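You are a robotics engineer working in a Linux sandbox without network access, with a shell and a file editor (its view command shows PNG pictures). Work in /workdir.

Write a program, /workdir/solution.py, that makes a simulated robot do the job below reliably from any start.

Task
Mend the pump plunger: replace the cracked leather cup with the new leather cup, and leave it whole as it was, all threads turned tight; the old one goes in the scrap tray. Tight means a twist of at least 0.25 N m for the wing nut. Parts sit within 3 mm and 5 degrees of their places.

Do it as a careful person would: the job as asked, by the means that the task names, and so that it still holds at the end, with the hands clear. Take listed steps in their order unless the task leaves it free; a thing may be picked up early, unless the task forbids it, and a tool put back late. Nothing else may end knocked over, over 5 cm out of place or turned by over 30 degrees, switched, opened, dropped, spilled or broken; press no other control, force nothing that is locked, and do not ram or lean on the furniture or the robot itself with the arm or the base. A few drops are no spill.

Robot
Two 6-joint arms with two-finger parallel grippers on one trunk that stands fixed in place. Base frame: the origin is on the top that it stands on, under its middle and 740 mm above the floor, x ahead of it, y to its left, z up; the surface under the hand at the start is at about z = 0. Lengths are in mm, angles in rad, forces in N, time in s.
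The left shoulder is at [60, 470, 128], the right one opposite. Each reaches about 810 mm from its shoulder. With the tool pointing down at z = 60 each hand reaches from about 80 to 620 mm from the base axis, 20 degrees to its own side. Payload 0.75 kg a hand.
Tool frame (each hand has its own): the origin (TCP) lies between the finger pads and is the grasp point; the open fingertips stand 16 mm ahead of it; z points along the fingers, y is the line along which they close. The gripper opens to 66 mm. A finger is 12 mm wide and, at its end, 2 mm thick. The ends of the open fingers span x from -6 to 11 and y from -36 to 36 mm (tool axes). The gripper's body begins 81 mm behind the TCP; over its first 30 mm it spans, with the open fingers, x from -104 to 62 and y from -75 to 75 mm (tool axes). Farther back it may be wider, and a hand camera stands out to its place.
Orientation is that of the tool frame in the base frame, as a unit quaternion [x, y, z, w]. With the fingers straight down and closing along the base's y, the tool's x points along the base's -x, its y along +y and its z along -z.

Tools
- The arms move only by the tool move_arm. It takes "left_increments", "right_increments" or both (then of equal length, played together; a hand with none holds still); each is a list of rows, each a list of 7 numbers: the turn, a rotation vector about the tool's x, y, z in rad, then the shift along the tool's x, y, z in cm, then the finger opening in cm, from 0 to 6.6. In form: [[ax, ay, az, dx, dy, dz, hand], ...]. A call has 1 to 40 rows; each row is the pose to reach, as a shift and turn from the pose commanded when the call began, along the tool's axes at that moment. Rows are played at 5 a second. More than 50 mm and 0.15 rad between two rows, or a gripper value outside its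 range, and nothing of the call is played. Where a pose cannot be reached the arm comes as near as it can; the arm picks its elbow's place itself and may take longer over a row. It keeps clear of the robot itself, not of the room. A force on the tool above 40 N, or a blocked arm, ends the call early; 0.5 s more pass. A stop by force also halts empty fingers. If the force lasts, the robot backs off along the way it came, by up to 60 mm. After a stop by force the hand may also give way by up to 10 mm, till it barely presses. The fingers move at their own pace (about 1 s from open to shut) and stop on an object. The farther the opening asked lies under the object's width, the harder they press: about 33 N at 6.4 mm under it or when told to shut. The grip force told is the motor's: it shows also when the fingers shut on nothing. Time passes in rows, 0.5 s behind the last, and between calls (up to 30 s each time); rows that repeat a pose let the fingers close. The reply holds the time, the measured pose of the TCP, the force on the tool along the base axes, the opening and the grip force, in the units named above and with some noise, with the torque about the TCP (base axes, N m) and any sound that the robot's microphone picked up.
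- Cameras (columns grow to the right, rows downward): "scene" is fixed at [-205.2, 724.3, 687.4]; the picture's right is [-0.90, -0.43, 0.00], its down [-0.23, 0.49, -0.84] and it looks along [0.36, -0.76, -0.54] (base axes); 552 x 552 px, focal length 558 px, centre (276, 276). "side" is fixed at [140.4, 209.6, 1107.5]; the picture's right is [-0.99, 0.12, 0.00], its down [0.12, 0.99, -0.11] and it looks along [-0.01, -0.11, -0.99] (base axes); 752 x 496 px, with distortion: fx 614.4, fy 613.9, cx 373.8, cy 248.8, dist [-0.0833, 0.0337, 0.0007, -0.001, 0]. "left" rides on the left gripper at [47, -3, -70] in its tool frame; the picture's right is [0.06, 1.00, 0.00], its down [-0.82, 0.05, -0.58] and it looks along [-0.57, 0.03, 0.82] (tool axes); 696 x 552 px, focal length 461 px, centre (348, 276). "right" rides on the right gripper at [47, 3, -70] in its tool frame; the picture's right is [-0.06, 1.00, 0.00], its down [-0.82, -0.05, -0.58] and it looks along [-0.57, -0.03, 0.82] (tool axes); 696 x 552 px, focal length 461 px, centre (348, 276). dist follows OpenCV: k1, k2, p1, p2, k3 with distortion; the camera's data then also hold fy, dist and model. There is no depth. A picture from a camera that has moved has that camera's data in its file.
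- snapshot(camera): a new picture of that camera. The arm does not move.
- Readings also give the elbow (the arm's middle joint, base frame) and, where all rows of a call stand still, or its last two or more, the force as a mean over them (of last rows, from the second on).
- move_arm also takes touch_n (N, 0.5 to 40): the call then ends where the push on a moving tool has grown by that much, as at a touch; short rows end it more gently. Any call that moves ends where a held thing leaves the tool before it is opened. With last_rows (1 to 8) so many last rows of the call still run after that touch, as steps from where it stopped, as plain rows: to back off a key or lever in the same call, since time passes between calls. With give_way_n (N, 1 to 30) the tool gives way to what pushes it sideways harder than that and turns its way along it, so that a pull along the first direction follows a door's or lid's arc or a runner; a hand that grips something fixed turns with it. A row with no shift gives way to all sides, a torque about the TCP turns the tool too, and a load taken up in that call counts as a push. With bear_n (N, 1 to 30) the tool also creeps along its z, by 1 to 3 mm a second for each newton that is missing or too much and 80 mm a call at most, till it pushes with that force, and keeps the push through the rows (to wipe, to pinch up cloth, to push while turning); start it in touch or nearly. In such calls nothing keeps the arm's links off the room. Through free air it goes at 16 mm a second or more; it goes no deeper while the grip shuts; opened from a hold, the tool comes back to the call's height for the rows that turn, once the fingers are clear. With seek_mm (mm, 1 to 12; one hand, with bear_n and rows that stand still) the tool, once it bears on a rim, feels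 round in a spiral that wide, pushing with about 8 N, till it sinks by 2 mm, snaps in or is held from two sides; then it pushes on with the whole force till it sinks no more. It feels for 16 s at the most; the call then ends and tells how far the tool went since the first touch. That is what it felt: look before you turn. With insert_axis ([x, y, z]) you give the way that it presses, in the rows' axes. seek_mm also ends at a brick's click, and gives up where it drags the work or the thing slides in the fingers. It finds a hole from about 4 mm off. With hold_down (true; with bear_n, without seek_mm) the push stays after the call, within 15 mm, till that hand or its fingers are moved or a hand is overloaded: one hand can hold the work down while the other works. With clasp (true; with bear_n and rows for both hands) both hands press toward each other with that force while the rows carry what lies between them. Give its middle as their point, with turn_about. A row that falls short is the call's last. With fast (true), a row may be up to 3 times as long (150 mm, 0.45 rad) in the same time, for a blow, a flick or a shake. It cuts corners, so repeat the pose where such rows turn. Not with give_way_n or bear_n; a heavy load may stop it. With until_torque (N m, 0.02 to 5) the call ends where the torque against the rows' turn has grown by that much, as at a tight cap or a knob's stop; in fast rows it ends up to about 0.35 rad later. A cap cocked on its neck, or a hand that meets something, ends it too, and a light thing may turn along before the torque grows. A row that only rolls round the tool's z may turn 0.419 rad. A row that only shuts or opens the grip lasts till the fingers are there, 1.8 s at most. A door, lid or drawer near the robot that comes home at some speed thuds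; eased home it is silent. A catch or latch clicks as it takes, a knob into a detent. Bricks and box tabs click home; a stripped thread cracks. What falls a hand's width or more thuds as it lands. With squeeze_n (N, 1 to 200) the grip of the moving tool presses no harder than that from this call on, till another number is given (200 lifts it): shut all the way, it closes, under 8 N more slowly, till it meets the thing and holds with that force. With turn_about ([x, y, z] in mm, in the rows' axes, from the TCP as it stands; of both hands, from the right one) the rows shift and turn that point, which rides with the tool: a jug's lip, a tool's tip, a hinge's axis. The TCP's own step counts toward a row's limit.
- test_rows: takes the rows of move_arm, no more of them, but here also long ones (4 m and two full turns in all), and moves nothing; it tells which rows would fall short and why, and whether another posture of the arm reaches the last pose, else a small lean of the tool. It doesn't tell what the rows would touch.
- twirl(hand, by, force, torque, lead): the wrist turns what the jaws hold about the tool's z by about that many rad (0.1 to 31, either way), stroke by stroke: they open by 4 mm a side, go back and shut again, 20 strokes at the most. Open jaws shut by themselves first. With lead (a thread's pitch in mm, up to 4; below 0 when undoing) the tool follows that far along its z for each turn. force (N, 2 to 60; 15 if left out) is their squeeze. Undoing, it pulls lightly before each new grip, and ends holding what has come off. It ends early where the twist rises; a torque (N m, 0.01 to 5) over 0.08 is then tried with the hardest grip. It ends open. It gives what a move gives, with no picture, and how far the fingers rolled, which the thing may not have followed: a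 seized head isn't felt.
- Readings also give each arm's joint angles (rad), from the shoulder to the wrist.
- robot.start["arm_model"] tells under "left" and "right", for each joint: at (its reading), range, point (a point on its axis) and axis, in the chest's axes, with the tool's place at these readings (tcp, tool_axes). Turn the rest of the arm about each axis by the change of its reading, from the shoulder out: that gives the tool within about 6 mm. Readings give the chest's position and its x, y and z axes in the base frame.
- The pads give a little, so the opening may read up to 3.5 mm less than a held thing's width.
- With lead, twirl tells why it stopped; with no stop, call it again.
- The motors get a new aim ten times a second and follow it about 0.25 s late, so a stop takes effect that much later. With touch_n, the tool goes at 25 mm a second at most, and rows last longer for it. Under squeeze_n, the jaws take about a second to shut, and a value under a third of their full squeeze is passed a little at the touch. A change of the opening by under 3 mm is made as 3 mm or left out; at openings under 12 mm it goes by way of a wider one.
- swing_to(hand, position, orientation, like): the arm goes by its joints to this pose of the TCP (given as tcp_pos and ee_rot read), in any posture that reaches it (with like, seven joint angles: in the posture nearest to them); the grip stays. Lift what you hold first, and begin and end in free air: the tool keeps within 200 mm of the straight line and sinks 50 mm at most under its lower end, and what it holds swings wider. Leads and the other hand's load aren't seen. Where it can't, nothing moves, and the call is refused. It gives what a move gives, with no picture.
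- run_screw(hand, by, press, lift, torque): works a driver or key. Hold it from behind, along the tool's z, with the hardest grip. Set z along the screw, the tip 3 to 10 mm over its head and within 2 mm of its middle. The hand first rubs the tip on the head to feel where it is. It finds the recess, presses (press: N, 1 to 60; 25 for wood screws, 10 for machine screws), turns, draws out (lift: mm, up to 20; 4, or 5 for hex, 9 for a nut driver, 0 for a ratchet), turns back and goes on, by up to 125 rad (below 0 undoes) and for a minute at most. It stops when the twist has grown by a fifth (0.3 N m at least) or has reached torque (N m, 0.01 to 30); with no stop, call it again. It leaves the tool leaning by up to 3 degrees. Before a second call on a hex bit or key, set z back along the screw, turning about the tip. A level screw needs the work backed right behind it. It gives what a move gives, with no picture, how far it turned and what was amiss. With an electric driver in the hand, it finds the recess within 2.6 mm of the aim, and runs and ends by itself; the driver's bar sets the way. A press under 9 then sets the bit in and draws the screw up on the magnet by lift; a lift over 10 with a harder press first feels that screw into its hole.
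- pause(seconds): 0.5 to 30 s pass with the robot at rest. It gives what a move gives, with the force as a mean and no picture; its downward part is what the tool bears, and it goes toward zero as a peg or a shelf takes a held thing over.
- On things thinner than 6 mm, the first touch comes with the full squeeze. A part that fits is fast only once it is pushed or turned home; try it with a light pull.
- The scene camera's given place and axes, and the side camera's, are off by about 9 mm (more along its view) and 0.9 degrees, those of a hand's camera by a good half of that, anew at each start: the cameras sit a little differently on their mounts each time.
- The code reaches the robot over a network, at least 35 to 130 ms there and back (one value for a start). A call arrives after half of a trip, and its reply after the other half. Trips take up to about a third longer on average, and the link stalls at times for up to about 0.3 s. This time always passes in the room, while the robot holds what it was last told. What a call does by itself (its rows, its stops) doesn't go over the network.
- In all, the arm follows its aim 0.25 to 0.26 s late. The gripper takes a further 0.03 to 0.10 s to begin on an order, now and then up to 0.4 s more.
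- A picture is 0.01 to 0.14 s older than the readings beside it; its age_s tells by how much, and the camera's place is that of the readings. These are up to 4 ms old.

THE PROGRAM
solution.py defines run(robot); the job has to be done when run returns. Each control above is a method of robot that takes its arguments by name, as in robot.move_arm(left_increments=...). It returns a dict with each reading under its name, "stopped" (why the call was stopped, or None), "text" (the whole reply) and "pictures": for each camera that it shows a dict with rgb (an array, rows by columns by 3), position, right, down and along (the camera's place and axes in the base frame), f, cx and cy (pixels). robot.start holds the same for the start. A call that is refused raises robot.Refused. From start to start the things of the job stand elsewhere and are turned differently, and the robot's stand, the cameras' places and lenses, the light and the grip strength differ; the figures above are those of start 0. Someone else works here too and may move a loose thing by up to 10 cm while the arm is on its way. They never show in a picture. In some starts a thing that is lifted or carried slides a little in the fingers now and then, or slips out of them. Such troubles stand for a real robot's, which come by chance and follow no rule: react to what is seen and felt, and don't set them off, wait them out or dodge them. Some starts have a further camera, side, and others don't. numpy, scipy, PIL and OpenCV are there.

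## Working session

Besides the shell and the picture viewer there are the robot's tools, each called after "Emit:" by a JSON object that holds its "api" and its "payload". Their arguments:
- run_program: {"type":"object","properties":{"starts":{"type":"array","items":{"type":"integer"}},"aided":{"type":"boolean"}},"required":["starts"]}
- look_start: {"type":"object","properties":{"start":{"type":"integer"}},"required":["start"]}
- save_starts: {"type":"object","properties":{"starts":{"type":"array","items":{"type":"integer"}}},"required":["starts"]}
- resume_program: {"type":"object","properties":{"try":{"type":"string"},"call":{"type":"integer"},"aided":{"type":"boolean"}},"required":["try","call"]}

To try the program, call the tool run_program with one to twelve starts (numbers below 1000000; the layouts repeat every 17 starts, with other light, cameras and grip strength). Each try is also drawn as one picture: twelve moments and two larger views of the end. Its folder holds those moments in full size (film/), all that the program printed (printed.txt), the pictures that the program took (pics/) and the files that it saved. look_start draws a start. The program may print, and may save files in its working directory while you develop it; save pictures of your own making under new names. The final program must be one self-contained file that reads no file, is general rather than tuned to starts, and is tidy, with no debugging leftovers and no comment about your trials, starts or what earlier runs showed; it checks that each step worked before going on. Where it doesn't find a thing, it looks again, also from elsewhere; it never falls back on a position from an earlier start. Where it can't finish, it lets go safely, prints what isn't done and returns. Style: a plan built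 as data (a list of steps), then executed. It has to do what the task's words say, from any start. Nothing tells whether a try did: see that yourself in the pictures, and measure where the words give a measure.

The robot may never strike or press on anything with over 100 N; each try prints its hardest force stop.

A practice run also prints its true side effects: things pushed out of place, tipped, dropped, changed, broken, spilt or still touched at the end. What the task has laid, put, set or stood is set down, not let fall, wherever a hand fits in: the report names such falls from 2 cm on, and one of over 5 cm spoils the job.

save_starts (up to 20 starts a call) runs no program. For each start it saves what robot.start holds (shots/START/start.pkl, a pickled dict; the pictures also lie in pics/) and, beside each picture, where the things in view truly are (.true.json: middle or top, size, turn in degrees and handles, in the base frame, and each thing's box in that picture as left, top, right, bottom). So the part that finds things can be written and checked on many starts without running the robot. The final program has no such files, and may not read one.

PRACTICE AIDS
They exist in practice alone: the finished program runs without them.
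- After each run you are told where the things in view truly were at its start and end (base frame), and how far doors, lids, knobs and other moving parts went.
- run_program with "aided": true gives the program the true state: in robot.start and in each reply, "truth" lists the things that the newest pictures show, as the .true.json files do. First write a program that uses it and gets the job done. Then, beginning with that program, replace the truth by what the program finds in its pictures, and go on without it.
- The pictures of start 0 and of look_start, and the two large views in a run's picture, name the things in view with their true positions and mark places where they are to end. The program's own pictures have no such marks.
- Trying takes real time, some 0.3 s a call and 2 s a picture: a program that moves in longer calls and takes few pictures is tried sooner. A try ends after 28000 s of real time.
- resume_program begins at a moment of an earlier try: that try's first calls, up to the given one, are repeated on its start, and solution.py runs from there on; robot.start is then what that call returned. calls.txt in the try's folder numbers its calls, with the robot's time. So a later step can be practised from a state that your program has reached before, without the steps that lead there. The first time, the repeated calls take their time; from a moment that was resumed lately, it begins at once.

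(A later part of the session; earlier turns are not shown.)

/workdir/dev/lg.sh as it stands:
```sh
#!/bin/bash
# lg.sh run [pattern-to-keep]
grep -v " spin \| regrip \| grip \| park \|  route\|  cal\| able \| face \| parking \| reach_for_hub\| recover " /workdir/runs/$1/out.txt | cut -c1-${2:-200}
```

Emit:
{"api": "run_program", "payload": {"starts": [1000,1001,1002,1003,1004,1005,1006,1007,1008,1009,1010,1011]}}

```text
start 1000: the program ran to its end; ended at 525 s after 352 calls; force stops 0; side effects: none; picture: runs/037_start1000/film.png
truly, at the start (base frame, mm): new leather cup middle [337.0, 23.0, 9.0], turned 149.0 degrees; follower plate middle [184.0, -42.0, 130.0], turned 45.0 degrees; spacer collar middle [184.0, -42.0, 144.0], turned 45.0 degrees; wing nut middle [184.0, -42.0, 163.0], turned 45.0 degrees; cracked leather cup middle [184.0, -42.0, 113.0], turned 45.0 degrees; scrap top [106.0, -244.0, 4.0], turned 85.0 degrees; leaflet middle [205.0, 251.0, 133.0], turned 31.0 degrees; scrap tray middle [106.0, -244.0, 14.0], turned 85.0 degrees
truly, at the end (base frame, mm): new leather cup middle [184.0, -42.0, 113.0], turned 162.0 degrees; follower plate middle [184.0, -43.0, 130.0], turned 51.0 degrees; spacer collar middle [184.0, -42.0, 144.0], turned 51.0 degrees; wing nut middle [184.0, -42.0, 163.0], turned 169.0 degrees; cracked leather cup middle [106.0, -243.0, 13.0], turned 9.0 degrees; scrap top [106.0, -244.0, 4.0], turned 85.0 degrees; leaflet middle [205.0, 251.0, 133.0], turned 31.0 degrees; scrap tray middle [106.0, -244.0, 14.0], turned 85.0 degrees
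The wing nut is tightened with 0.43 N m.
The plunger is mended.

start 1001: the program ran to its end; ended at 639 s after 447 calls; force stops 0; side effects: none; picture: runs/037_start1001/film.png
truly, at the start (base frame, mm): new leather cup middle [202.0, 96.0, 9.0], turned 10.0 degrees; follower plate middle [184.0, -28.0, 130.0], turned 135.0 degrees; spacer collar middle [184.0, -28.0, 144.0], turned 135.0 degrees; wing nut middle [184.0, -28.0, 163.0], turned 135.0 degrees; cracked leather cup middle [184.0, -28.0, 113.0], turned 135.0 degrees; scrap top [359.0, -87.0, 4.0], turned 131.0 degrees; scrap tray middle [359.0, -87.0, 14.0], turned 131.0 degrees; pump grease tin middle [240.0, -396.0, 35.0], turned 155.0 degrees; pipe paste tin middle [71.0, -283.0, 25.0], turned 155.0 degrees
truly, at the end (base frame, mm): new leather cup middle [184.0, -29.0, 113.0], turned -118.0 degrees; follower plate middle [184.0, -29.0, 130.0], turned 51.0 degrees; spacer collar middle [184.0, -28.0, 144.0], turned 140.0 degrees; wing nut middle [184.0, -28.0, 163.0], turned -21.0 degrees; cracked leather cup middle [362.0, -88.0, 13.0], turned 128.0 degrees; scrap top [359.0, -87.0, 4.0], turned 131.0 degrees; pump grease tin middle [240.0, -396.0, 35.0], turned 155.0 degrees; pipe paste tin middle [71.0, -283.0, 25.0], turned 155.0 degrees; scrap tray middle [359.0, -87.0, 14.0], turned 131.0 degrees
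Trying to fit the new cup: the new cup left the fingers.
The wing nut is tightened with 0.48 N m.
The plunger is mended.

start 1002: the program ran to its end; ended at 540 s after 385 calls; force stops 0; side effects: none; picture: runs/037_start1002/film.png
truly, at the start (base frame, mm): new leather cup middle [294.0, -166.0, 9.0], turned 106.0 degrees; follower plate middle [184.0, -42.0, 130.0], turned 45.0 degrees; spacer collar middle [184.0, -42.0, 144.0], turned 45.0 degrees; wing nut middle [184.0, -42.0, 163.0], turned 45.0 degrees; cracked leather cup middle [184.0, -42.0, 113.0], turned 45.0 degrees; scrap top [133.0, -263.0, 4.0], turned 5.0 degrees; leaflet middle [255.0, 277.0, 133.0], turned 32.0 degrees; scrap tray middle [133.0, -263.0, 14.0], turned 5.0 degrees
truly, at the end (base frame, mm): new leather cup middle [184.0, -41.0, 113.0], turned 126.0 degrees; follower plate middle [183.0, -43.0, 130.0], turned 51.0 degrees; spacer collar middle [185.0, -42.0, 144.0], turned 51.0 degrees; wing nut middle [184.0, -42.0, 163.0], turned 156.0 degrees; cracked leather cup middle [139.0, -263.0, 13.0], turned 43.0 degrees; scrap top [133.0, -263.0, 4.0], turned 5.0 degrees; leaflet middle [255.0, 277.0, 133.0], turned 32.0 degrees; scrap tray middle [133.0, -263.0, 14.0], turned 5.0 degrees
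The wing nut is tightened with 0.46 N m.
The plunger is mended.

start 1003: the program ran to its end; ended at 487 s after 331 calls; force stops 0; side effects: none; picture: runs/037_start1003/film.png
truly, at the start (base frame, mm): new leather cup middle [84.0, 110.0, 9.0], turned 133.0 degrees; follower plate middle [184.0, 42.0, 130.0], turned 135.0 degrees; spacer collar middle [184.0, 42.0, 144.0], turned 135.0 degrees; wing nut middle [184.0, 42.0, 163.0], turned 135.0 degrees; cracked leather cup middle [184.0, 42.0, 113.0], turned 135.0 degrees; scrap top [294.0, -137.0, 4.0], turned 121.0 degrees; scrap tray middle [294.0, -137.0, 14.0], turned 121.0 degrees; pump grease tin middle [240.0, -325.0, 35.0], turned 155.0 degrees; pipe paste tin middle [71.0, -212.0, 25.0], turned 155.0 degrees
truly, at the end (base frame, mm): new leather cup middle [184.0, 42.0, 113.0], turned 146.0 degrees; follower plate middle [183.0, 43.0, 130.0], turned 128.0 degrees; spacer collar middle [184.0, 43.0, 144.0], turned 127.0 degrees; wing nut middle [184.0, 42.0, 163.0], turned -2.0 degrees; cracked leather cup middle [291.0, -145.0, 13.0], turned 112.0 degrees; scrap top [294.0, -137.0, 4.0], turned 121.0 degrees; pump grease tin middle [240.0, -325.0, 35.0], turned 155.0 degrees; pipe paste tin middle [71.0, -212.0, 25.0], turned 155.0 degrees; scrap tray middle [294.0, -137.0, 14.0], turned 121.0 degrees
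The wing nut is tightened with 0.50 N m.
The plunger is mended.

start 1004: the program ran to its end; ended at 709 s after 473 calls; force stops 0; side effects: none; picture: runs/037_start1004/film.png
truly, at the start (base frame, mm): new leather cup middle [100.0, 168.0, 9.0], turned -20.0 degrees; follower plate middle [184.0, -28.0, 130.0], turned 135.0 degrees; spacer collar middle [184.0, -28.0, 144.0], turned 135.0 degrees; wing nut middle [184.0, -28.0, 163.0], turned 135.0 degrees; cracked leather cup middle [184.0, -28.0, 113.0], turned 135.0 degrees; scrap top [365.0, -41.0, 4.0], turned 142.0 degrees; scrap tray middle [365.0, -41.0, 14.0], turned 142.0 degrees; pipe paste tin middle [71.0, -283.0, 25.0], turned 155.0 degrees; pump grease tin middle [240.0, -396.0, 35.0], turned 155.0 degrees
truly, at the end (base frame, mm): new leather cup middle [184.0, -29.0, 113.0], turned 1.0 degrees; follower plate middle [184.0, -28.0, 130.0], turned 139.0 degrees; spacer collar middle [184.0, -28.0, 144.0], turned 138.0 degrees; wing nut middle [184.0, -28.0, 163.0], turned -70.0 degrees; cracked leather cup middle [361.0, -36.0, 13.0], turned 87.0 degrees; scrap top [365.0, -41.0, 4.0], turned 142.0 degrees; pump grease tin middle [240.0, -396.0, 35.0], turned 155.0 degrees; pipe paste tin middle [71.0, -283.0, 25.0], turned 155.0 degrees; scrap tray middle [365.0, -41.0, 14.0], turned 142.0 degrees
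Trying to lay the collar aside: the collar left the fingers.
Trying to lay the collar aside: the collar does not lie where it was set down.
Trying to fit the collar: the collar sat askew in the fingers.
The wing nut is tightened with 0.52 N m.
The plunger is mended.

start 1005: the program ran to its end; ended at 618 s after 420 calls; force stops 0; side effects: none; picture: runs/037_start1005/film.png
truly, at the start (base frame, mm): new leather cup middle [105.0, 339.0, 9.0], turned -173.0 degrees; follower plate middle [160.0, 100.0, 130.0], turned 90.0 degrees; spacer collar middle [160.0, 100.0, 144.0], turned 90.0 degrees; wing nut middle [160.0, 100.0, 163.0], turned 90.0 degrees; cracked leather cup middle [160.0, 100.0, 113.0], turned 90.0 degrees; scrap top [206.0, -122.0, 4.0], turned 53.0 degrees
truly, at the end (base frame, mm): new leather cup middle [160.0, 101.0, 113.0], turned -162.0 degrees; follower plate middle [160.0, 100.0, 130.0], turned 87.0 degrees; spacer collar middle [161.0, 99.0, 144.0], turned 86.0 degrees; wing nut middle [160.0, 100.0, 163.0], turned -167.0 degrees; cracked leather cup middle [205.0, -123.0, 13.0], turned 112.0 degrees; scrap top [206.0, -122.0, 4.0], turned 53.0 degrees; scrap tray middle [206.0, -122.0, 14.0], turned 53.0 degrees; pump grease tin middle [-60.0, -200.0, 35.0], turned 110.0 degrees
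The wing nut is tightened with 0.46 N m.
The plunger is mended.

start 1006: the program ran to its end; ended at 529 s after 349 calls; force stops 0; side effects: none; picture: runs/037_start1006/film.png
truly, at the start (base frame, mm): new leather cup middle [144.0, 72.0, 9.0], turned 70.0 degrees; follower plate middle [170.0, 184.0, 130.0], turned -135.0 degrees; spacer collar middle [170.0, 184.0, 144.0], turned -135.0 degrees; wing nut middle [170.0, 184.0, 163.0], turned -135.0 degrees; cracked leather cup middle [170.0, 184.0, 113.0], turned -135.0 degrees; scrap top [268.0, 295.0, 4.0], turned -136.0 degrees; scrap tray middle [268.0, 295.0, 14.0], turned -136.0 degrees; pump grease tin middle [537.0, 240.0, 35.0], turned -115.0 degrees; leaflet middle [201.0, -118.0, 133.0], turned -140.0 degrees; pipe paste tin middle [424.0, 71.0, 25.0], turned -115.0 degrees
truly, at the end (base frame, mm): new leather cup middle [170.0, 183.0, 113.0], turned 125.0 degrees; follower plate middle [169.0, 183.0, 130.0], turned -153.0 degrees; spacer collar middle [169.0, 184.0, 144.0], turned -135.0 degrees; wing nut middle [170.0, 184.0, 163.0], turned 38.0 degrees; cracked leather cup middle [272.0, 290.0, 13.0], turned -136.0 degrees; scrap top [271.0, 295.0, 4.0], turned -136.0 degrees; scrap tray middle [271.0, 295.0, 14.0], turned -136.0 degrees; pipe paste tin middle [424.0, 71.0, 25.0], turned -115.0 degrees; pump grease tin middle [537.0, 240.0, 35.0], turned -115.0 degrees; leaflet middle [201.0, -118.0, 133.0], turned -140.0 degrees
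Trying to lay the follower plate aside: the follower plate left the fingers.
The wing nut is tightened with 0.50 N m.
The plunger is mended.

start 1007: the program ran to its end; ended at 633 s after 401 calls; force stops 0; side effects: none; picture: runs/037_start1007/film.png
truly, at the start (base frame, mm): new leather cup middle [95.0, 64.0, 9.0], turned -125.0 degrees; follower plate middle [184.0, -28.0, 130.0], turned 135.0 degrees; spacer collar middle [184.0, -28.0, 144.0], turned 135.0 degrees; wing nut middle [184.0, -28.0, 163.0], turned 135.0 degrees; cracked leather cup middle [184.0, -28.0, 113.0], turned 135.0 degrees; scrap top [343.0, -11.0, 4.0], turned 104.0 degrees; scrap tray middle [343.0, -11.0, 14.0], turned 104.0 degrees; pump grease tin middle [240.0, -396.0, 35.0], turned 155.0 degrees; pipe paste tin middle [71.0, -283.0, 25.0], turned 155.0 degrees
truly, at the end (base frame, mm): new leather cup middle [183.0, -28.0, 113.0], turned -174.0 degrees; follower plate middle [184.0, -29.0, 130.0], turned 142.0 degrees; spacer collar middle [184.0, -28.0, 144.0], turned 141.0 degrees; wing nut middle [184.0, -28.0, 163.0], turned 8.0 degrees; cracked leather cup middle [345.0, -6.0, 13.0], turned 105.0 degrees; scrap top [343.0, -11.0, 4.0], turned 104.0 degrees; pump grease tin middle [240.0, -396.0, 35.0], turned 155.0 degrees; pipe paste tin middle [71.0, -283.0, 25.0], turned 155.0 degrees; scrap tray middle [343.0, -11.0, 14.0], turned 104.0 degrees
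Trying to fit the collar: the collar left the fingers.
Trying to tighten the wing nut: the twist reached only 0.33 N m.
The wing nut is tightened with 0.46 N m.
The plunger is mended.

start 1008: the program ran to its end; ended at 508 s after 359 calls; force stops 0; side effects: none; picture: runs/037_start1008/film.png
truly, at the start (base frame, mm): new leather cup middle [253.0, -188.0, 9.0], turned 72.0 degrees; follower plate middle [219.0, -64.0, 130.0], turned 135.0 degrees; spacer collar middle [219.0, -64.0, 144.0], turned 135.0 degrees; wing nut middle [219.0, -64.0, 163.0], turned 135.0 degrees; cracked leather cup middle [219.0, -64.0, 113.0], turned 135.0 degrees; scrap top [387.0, -88.0, 4.0], turned 165.0 degrees; pump grease tin middle [276.0, -431.0, 35.0], turned 155.0 degrees; pipe paste tin middle [106.0, -318.0, 25.0], turned 155.0 degrees; scrap tray middle [387.0, -88.0, 14.0], turned 165.0 degrees
truly, at the end (base frame, mm): new leather cup middle [219.0, -64.0, 113.0], turned -19.0 degrees; follower plate middle [219.0, -63.0, 130.0], turned 151.0 degrees; spacer collar middle [219.0, -64.0, 144.0], turned 136.0 degrees; wing nut middle [219.0, -64.0, 163.0], turned 7.0 degrees; cracked leather cup middle [390.0, -92.0, 13.0], turned 115.0 degrees; scrap top [387.0, -88.0, 4.0], turned 165.0 degrees; pump grease tin middle [276.0, -431.0, 35.0], turned 155.0 degrees; pipe paste tin middle [106.0, -318.0, 25.0], turned 155.0 degrees; scrap tray middle [387.0, -88.0, 14.0], turned 165.0 degrees
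The wing nut is tightened with 0.47 N m.
The plunger is mended.

start 1009: the program ran to its end; ended at 633 s after 435 calls; force stops 0; side effects: none; picture: runs/037_start1009/film.png
truly, at the start (base frame, mm): new leather cup middle [134.0, 239.0, 9.0], turned -130.0 degrees; follower plate middle [160.0, 100.0, 130.0], turned 90.0 degrees; spacer collar middle [160.0, 100.0, 144.0], turned 90.0 degrees; wing nut middle [160.0, 100.0, 163.0], turned 90.0 degrees; cracked leather cup middle [160.0, 100.0, 113.0], turned 90.0 degrees; scrap top [263.0, -130.0, 4.0], turned 52.0 degrees
truly, at the end (base frame, mm): new leather cup middle [160.0, 100.0, 113.0], turned -178.0 degrees; follower plate middle [160.0, 101.0, 130.0], turned 83.0 degrees; spacer collar middle [160.0, 100.0, 144.0], turned 83.0 degrees; wing nut middle [160.0, 100.0, 163.0], turned -166.0 degrees; cracked leather cup middle [265.0, -132.0, 13.0], turned 165.0 degrees; scrap top [263.0, -130.0, 4.0], turned 52.0 degrees; scrap tray middle [263.0, -130.0, 14.0], turned 52.0 degrees; pump grease tin middle [-60.0, -200.0, 35.0], turned 110.0 degrees
Trying to tighten the wing nut: the twist reached only 0.33 N m.
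Trying to tighten the wing nut: the left arm fell short of its aim.
Trying to tighten the wing nut: the left arm fell short of its aim.
The wing nut is tightened with 0.50 N m.
The plunger is mended.

start 1010: the program ran to its end; ended at 563 s after 397 calls; force stops 0; side effects: none; picture: runs/037_start1010/film.png
truly, at the start (base frame, mm): new leather cup middle [101.0, 184.0, 9.0], turned -39.0 degrees; follower plate middle [184.0, -28.0, 130.0], turned 135.0 degrees; spacer collar middle [184.0, -28.0, 144.0], turned 135.0 degrees; wing nut middle [184.0, -28.0, 163.0], turned 135.0 degrees; cracked leather cup middle [184.0, -28.0, 113.0], turned 135.0 degrees; scrap top [345.0, -232.0, 4.0], turned 113.0 degrees; scrap tray middle [345.0, -232.0, 14.0], turned 113.0 degrees; pump grease tin middle [240.0, -396.0, 35.0], turned 155.0 degrees; pipe paste tin middle [71.0, -283.0, 25.0], turned 155.0 degrees
truly, at the end (base frame, mm): new leather cup middle [184.0, -29.0, 113.0], turned -31.0 degrees; follower plate middle [183.0, -28.0, 130.0], turned 145.0 degrees; spacer collar middle [183.0, -28.0, 144.0], turned 141.0 degrees; wing nut middle [184.0, -28.0, 163.0], turned 12.0 degrees; cracked leather cup middle [338.0, -232.0, 13.0], turned 101.0 degrees; scrap top [345.0, -232.0, 4.0], turned 113.0 degrees; pump grease tin middle [240.0, -396.0, 35.0], turned 155.0 degrees; pipe paste tin middle [71.0, -283.0, 25.0], turned 155.0 degrees; scrap tray middle [345.0, -232.0, 14.0], turned 113.0 degrees
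Trying to lay the follower plate aside: the follower plate left the fingers.
The wing nut is tightened with 0.48 N m.
The plunger is mended.

start 1011: the program ran to its end; ended at 508 s after 345 calls; force stops 0; side effects: none; picture: runs/037_start1011/film.png
truly, at the start (base frame, mm): new leather cup middle [341.0, 15.0, 9.0], turned 102.0 degrees; follower plate middle [255.0, -99.0, 130.0], turned 135.0 degrees; spacer collar middle [255.0, -99.0, 144.0], turned 135.0 degrees; wing nut middle [255.0, -99.0, 163.0], turned 135.0 degrees; cracked leather cup middle [255.0, -99.0, 113.0], turned 135.0 degrees; scrap top [440.0, -185.0, 4.0], turned 151.0 degrees; pump grease tin middle [311.0, -467.0, 35.0], turned 155.0 degrees; pipe paste tin middle [141.0, -354.0, 25.0], turned 155.0 degrees; scrap tray middle [440.0, -185.0, 14.0], turned 151.0 degrees
truly, at the end (base frame, mm): new leather cup middle [255.0, -99.0, 113.0], turned 112.0 degrees; follower plate middle [255.0, -99.0, 130.0], turned 132.0 degrees; spacer collar middle [255.0, -98.0, 144.0], turned 129.0 degrees; wing nut middle [255.0, -99.0, 163.0], turned 0.0 degrees; cracked leather cup middle [446.0, -187.0, 13.0], turned 110.0 degrees; scrap top [440.0, -185.0, 4.0], turned 151.0 degrees; pipe paste tin middle [141.0, -354.0, 25.0], turned 155.0 degrees; pump grease tin middle [311.0, -467.0, 35.0], turned 155.0 degrees; scrap tray middle [440.0, -185.0, 14.0], turned 151.0 degrees
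The wing nut is tightened with 0.48 N m.
The plunger is mended.
```

```bash
cd /workdir; wc -l src/*.py; dev/lg.sh 037_start1009 | tail -60
```

```text
  109 src/a_head.py
  105 src/b_shapes.py
  297 src/c_view.py
  415 src/d_arm.py
  174 src/e_space.py
  652 src/f_job.py
 1752 total
#167 hover Pose([ 265.2 -138.1   20.7] yaw -61 lean 0.08) rank 0 gap 16
#168-168 sight_hold [view] -> None [ 267.1 -138.9   68.1] roll 1.05 F[0. 1. 2.] Mz 0.06 op 52.2 Fit([-1.2 -0.  15. ] yaw 0 tilt 175.5 sh 0.75)
#174 spot cracked cup 0.26 -> Fit([ 266.8 -134.     4.9] yaw 0 tilt 0.0 sh 0.92)  | others []
#165-174 set_down [R, [ 264. -136.    4.]] -> view [ 271.5 -133.9   66.6] roll 1.05 F[-0. -1. -4.] Mz -0.08 op 66.0 
#174 spot scrap tray 0.26 -> Fit([ 262. -126.    0.] yaw 52 tilt 0.0 sh 0.51)  | others []
=== #174 fit the new cup t=269.2
#178 hover Pose([135.4 233.7  18.4] yaw 153 lean 0.00) rank 0 gap 39
#179 spot new cup 0.26 -> Fit([135.7 234.1   0.3] yaw 0 tilt 0.0 sh 0.82)  | others []
#179-182 reach_down [L, Pose([135.7 234.1  18.8] yaw 153 lean 0.00)] -> None [135.6 234.4  19. ] roll 0.79 F[-0. -1.  3.] Mz 0.05 op 65.6 
#183-184 lift [L, new cup, Fit([135.7 234.1   0.3] yaw 0 tilt 0.0 sh 0.82)] -> None [135.8 235.2  60.6] roll 0.77 F[-0. -1. -4.] Mz -0.01 op 52.1 Fit([ 0.2 -0.  17.3] yaw -0 tilt 179.9 sh 1.00)
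#187-187 sight_hold [view] -> None rod+[  2.7 -24.7 208.5] roll 0.00 F[ 2. -8.  2.] Mz 0.02 op 52.1 Fit([ 0.2  0.1 16.8] yaw -0 tilt 179.4 sh 0.75)
#184-192 put_on_stud [L, 0.00, 10] -> None rod+[  0.1  -0.7 157.5] roll 0.00 F[ 0. -0.  1.] Mz 0.00 op 52.1 
#195-198 shows_on_rod [L, new cup] -> True rod+[ -2.    9.4 213.1] roll -0.01 F[ 2. -6.  2.] Mz 0.02 op 65.5 
=== #198 fit the follower plate t=306.7
#200 hover Pose([ 24.7 239.6  19.2] yaw 81 lean 0.00) rank 0 gap 59
#201 spot follower plate 0.26 -> Fit([ 24.7 239.6   0.4] yaw 0 tilt 0.0 sh 0.72)  | others []
#201-205 reach_down [L, Pose([ 24.7 239.6  18.9] yaw 81 lean 0.00)] -> None [ 25.1 240.2  19. ] roll -0.01 F[-1. -0. -3.] Mz -0.04 op 65.5 
#206-207 lift [L, follower plate, Fit([ 24.7 239.6   0.4] yaw 0 tilt 0.0 sh 0.72)] -> None [ 26.7 243.7  61.1] roll -0.01 F[ 2. -1. -6.] Mz -0.03 op 44.0 Fit([ 0.1 -0.  19. ] yaw -0 tilt 179.7 sh 1.00
#210-210 sight_hold [view] -> None rod+[  4.4 -25.  210.7] roll 0.00 F[ 2. -9.  1.] Mz -0.02 op 44.0 Fit([-1.  -0.  19.2] yaw -0 tilt 179.1 sh 0.77)
#207-220 put_on_stud [L, 0.00, 10] -> None rod+[ -0.5   1.2 175.7] roll 0.00 F[ 1. -1.  1.] Mz 0.03 op 44.0 
#223-226 shows_on_rod [L, follower plate] -> True rod+[ -4.8   9.7 215.2] roll 0.00 F[ 1. -7.  2.] Mz -0.03 op 66.0 
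=== #226 fit the collar t=343.3
#228 hover Pose([246.1 235.4  18.5] yaw 128 lean 0.00) rank 0 gap 50
#229 spot collar 0.26 -> Fit([246.1 236.   -0.8] yaw -0 tilt 0.0 sh 0.76)  | others []
#229-236 reach_down [L, Pose([246.1 236.   17.7] yaw 128 lean 0.00)] -> None [245.9 235.6  17.8] roll 0.00 F[-3.  4.  0.] Mz 0.04 op 66.0 
#237-238 lift [L, collar, Fit([246.1 236.   -0.8] yaw -0 tilt 0.0 sh 0.76)] -> None [246.  234.9  62. ] roll 0.00 F[ 0. -1. -5.] Mz -0.03 op 23.1 Fit([ 0.9  0.  18.6] yaw -0 tilt 179.9 sh 1.00)
#241-241 sight_hold [view] -> None rod+[  3.4 -23.3 207.5] roll 0.00 F[ 2. -8.  2.] Mz 0.01 op 23.1 Fit([-4.2  0.  25.1] yaw 0 tilt 176.0 sh 0.58)
#238-247 put_on_stud [L, 0.00, 10] -> None rod+[ -1.    2.7 182. ] roll 0.00 F[ 0. -2.  9.] Mz 0.03 op 23.1 
#250-253 shows_on_rod [L, collar] -> True rod+[ -2.    7.8 216.4] roll 0.00 F[ 2. -6.  2.] Mz -0.01 op 65.7 
=== #253 start the wing nut on its thread t=378.5
#255 hover Pose([322.4  98.4  18.7] yaw 125 lean 0.00) rank 0 gap 39
#256 spot wing nut 0.26 -> Fit([323.   99.2  -0.8] yaw 148 tilt 0.0 sh 0.68)  | others []
#256-265 reach_down [L, Pose([323.   99.2  17.7] yaw 125 lean 0.00)] -> None [323.   99.4  16.8] roll 0.01 F[ 1. -3. -0.] Mz 0.01 op 65.7 
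#266-267 lift [L, wing nut, Fit([323.   99.2  -0.8] yaw 148 tilt 0.0 sh 0.68)] -> None [322.3 102.6  56.7] roll 0.00 F[ 0. -1. -5.] Mz -0.06 op 21.4 Fit([-0.1 -0.  17.6] yaw -22 tilt 179.9 sh 1.00)
#270-270 sight_hold [view] -> None rod+[ 21.9   8.  209.7] roll 1.50 F[ 2. -8.  1.] Mz 0.00 op 21.4 Fit([-0.8  0.1 17.1] yaw -23 tilt 179.0 sh 0.92)
#281 move_arm t=428.0 the left tool went since the first touch: [-0.3, 0.2, -3.6]
#267-281 put_on_stud [L, 1.57, 3.50] -> None rod+[ -0.8   0.2 175.9] roll 1.57 F[-4.  3.  8.] Mz 0.01 op 21.4 
#282-284 thread_holds [L] -> True rod+[  0.8   0.5 174.9] roll -1.56 F[-0. -2. 11.] Mz 0.02 op 21.4 
=== #287 run the wing nut down t=436.8
#287-290 sight_nut [L] -> Fit([160.5  95.1 158.6] yaw 39 tilt 0.0 sh 0.84) rod+[  7.    8.4 211.7] roll -0.52 F[ 1. -6.  1.] Mz -0.01 op 65.8 
#291-294 reach_down [L, Pose([160.5  95.2 178.6] yaw 241 lean 0.00)] -> None rod+[ -0.1  -0.4 179. ] roll 2.38 F[-0. -1.  2.] Mz -0.01 op 65.8 
#337 move_arm t=537.7 stopped in row 21 (left hand): the torque grew by the amount asked; the commanded pose is now the measured one
#339-342 sight_nut [L] -> Fit([160.2  95.  149.4] yaw 45 tilt 0.0 sh 0.94) rod+[ -2.8   7.7 211.8] roll -0.50 F[ 2. -6.  2.] Mz -0.02 op 65.8 
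=== #342 tighten the wing nut t=542.3
#342-345 sight_nut [L] -> Fit([160.4  95.2 149. ] yaw 45 tilt 0.0 sh 0.92) rod+[  3.1  10.1 211.8] roll -0.51 F[ 2. -7.  3.] Mz -0.02 op 65.8 
#349-356 reach_down [L, Pose([160.5  95.2 176. ] yaw 135 lean 0.00)] -> None rod+[  0.2  -0.3 176.1] roll 0.53 F[ 0. -1.  2.] Mz 0.01 op 65.8 
PRINT Trying to tighten the wing nut: the twist reached only 0.33 N m.
#378-381 sight_nut [L] -> Fit([160.6  95.  148.7] yaw 14 tilt 0.0 sh 0.93) rod+[ -1.8   9.3 212.2] roll -0.02 F[ 2. -6.  3.] Mz 0.00 op 65.7 
#385-389 reach_down [L, Pose([160.5  95.2 176. ] yaw 104 lean 0.00)] -> None rod+[ -0.3  -0.3 175.4] roll -0.01 F[ 1. -3.  2.] Mz -0.03 op 65.7 
#394 move_arm t=592.5 left hand out of reach, approached as far as the arm can: row 1 (row 1: the arm can't take that pose from this posture; short by 0.0 mm and 0.052 rad)
PRINT Trying to tighten the wing nut: the left arm fell short of its aim.
#396-399 sight_nut [L] -> Fit([160.5  95.1 148.5] yaw 14 tilt 0.0 sh 0.95) rod+[ -1.5   9.5 205.4] roll -0.04 F[ 1. -7.  3.] Mz 0.00 op 65.7 
#403-406 reach_down [L, Pose([160.5  95.2 176. ] yaw 104 lean 0.00)] -> None rod+[ -0.4  -0.2 176.7] roll -0.02 F[-0. -1.  2.] Mz 0.03 op 65.7 
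#410 move_arm t=608.2 left hand out of reach, approached as far as the arm can: row 1 (row 1: the arm can't take that pose from this posture; short by 0.0 mm and 0.052 rad)
PRINT Trying to tighten the wing nut: the left arm fell short of its aim.
#412-415 sight_nut [L] -> Fit([160.4  94.9 148.5] yaw 14 tilt 0.0 sh 0.95) rod+[ -1.8  10.5 213.6] roll -0.03 F[ 2. -6.  1.] Mz 0.02 op 65.7 
#419-428 reach_down [L, Pose([160.5  95.2 176. ] yaw 104 lean 0.00)] -> None rod+[ -0.2   1.  176. ] roll -0.02 F[-1.  3. -3.] Mz 0.02 op 65.7 
PRINT The wing nut is tightened with 0.50 N m.
=== #433 draw the hands back t=629.7
PRINT The plunger is mended.
```

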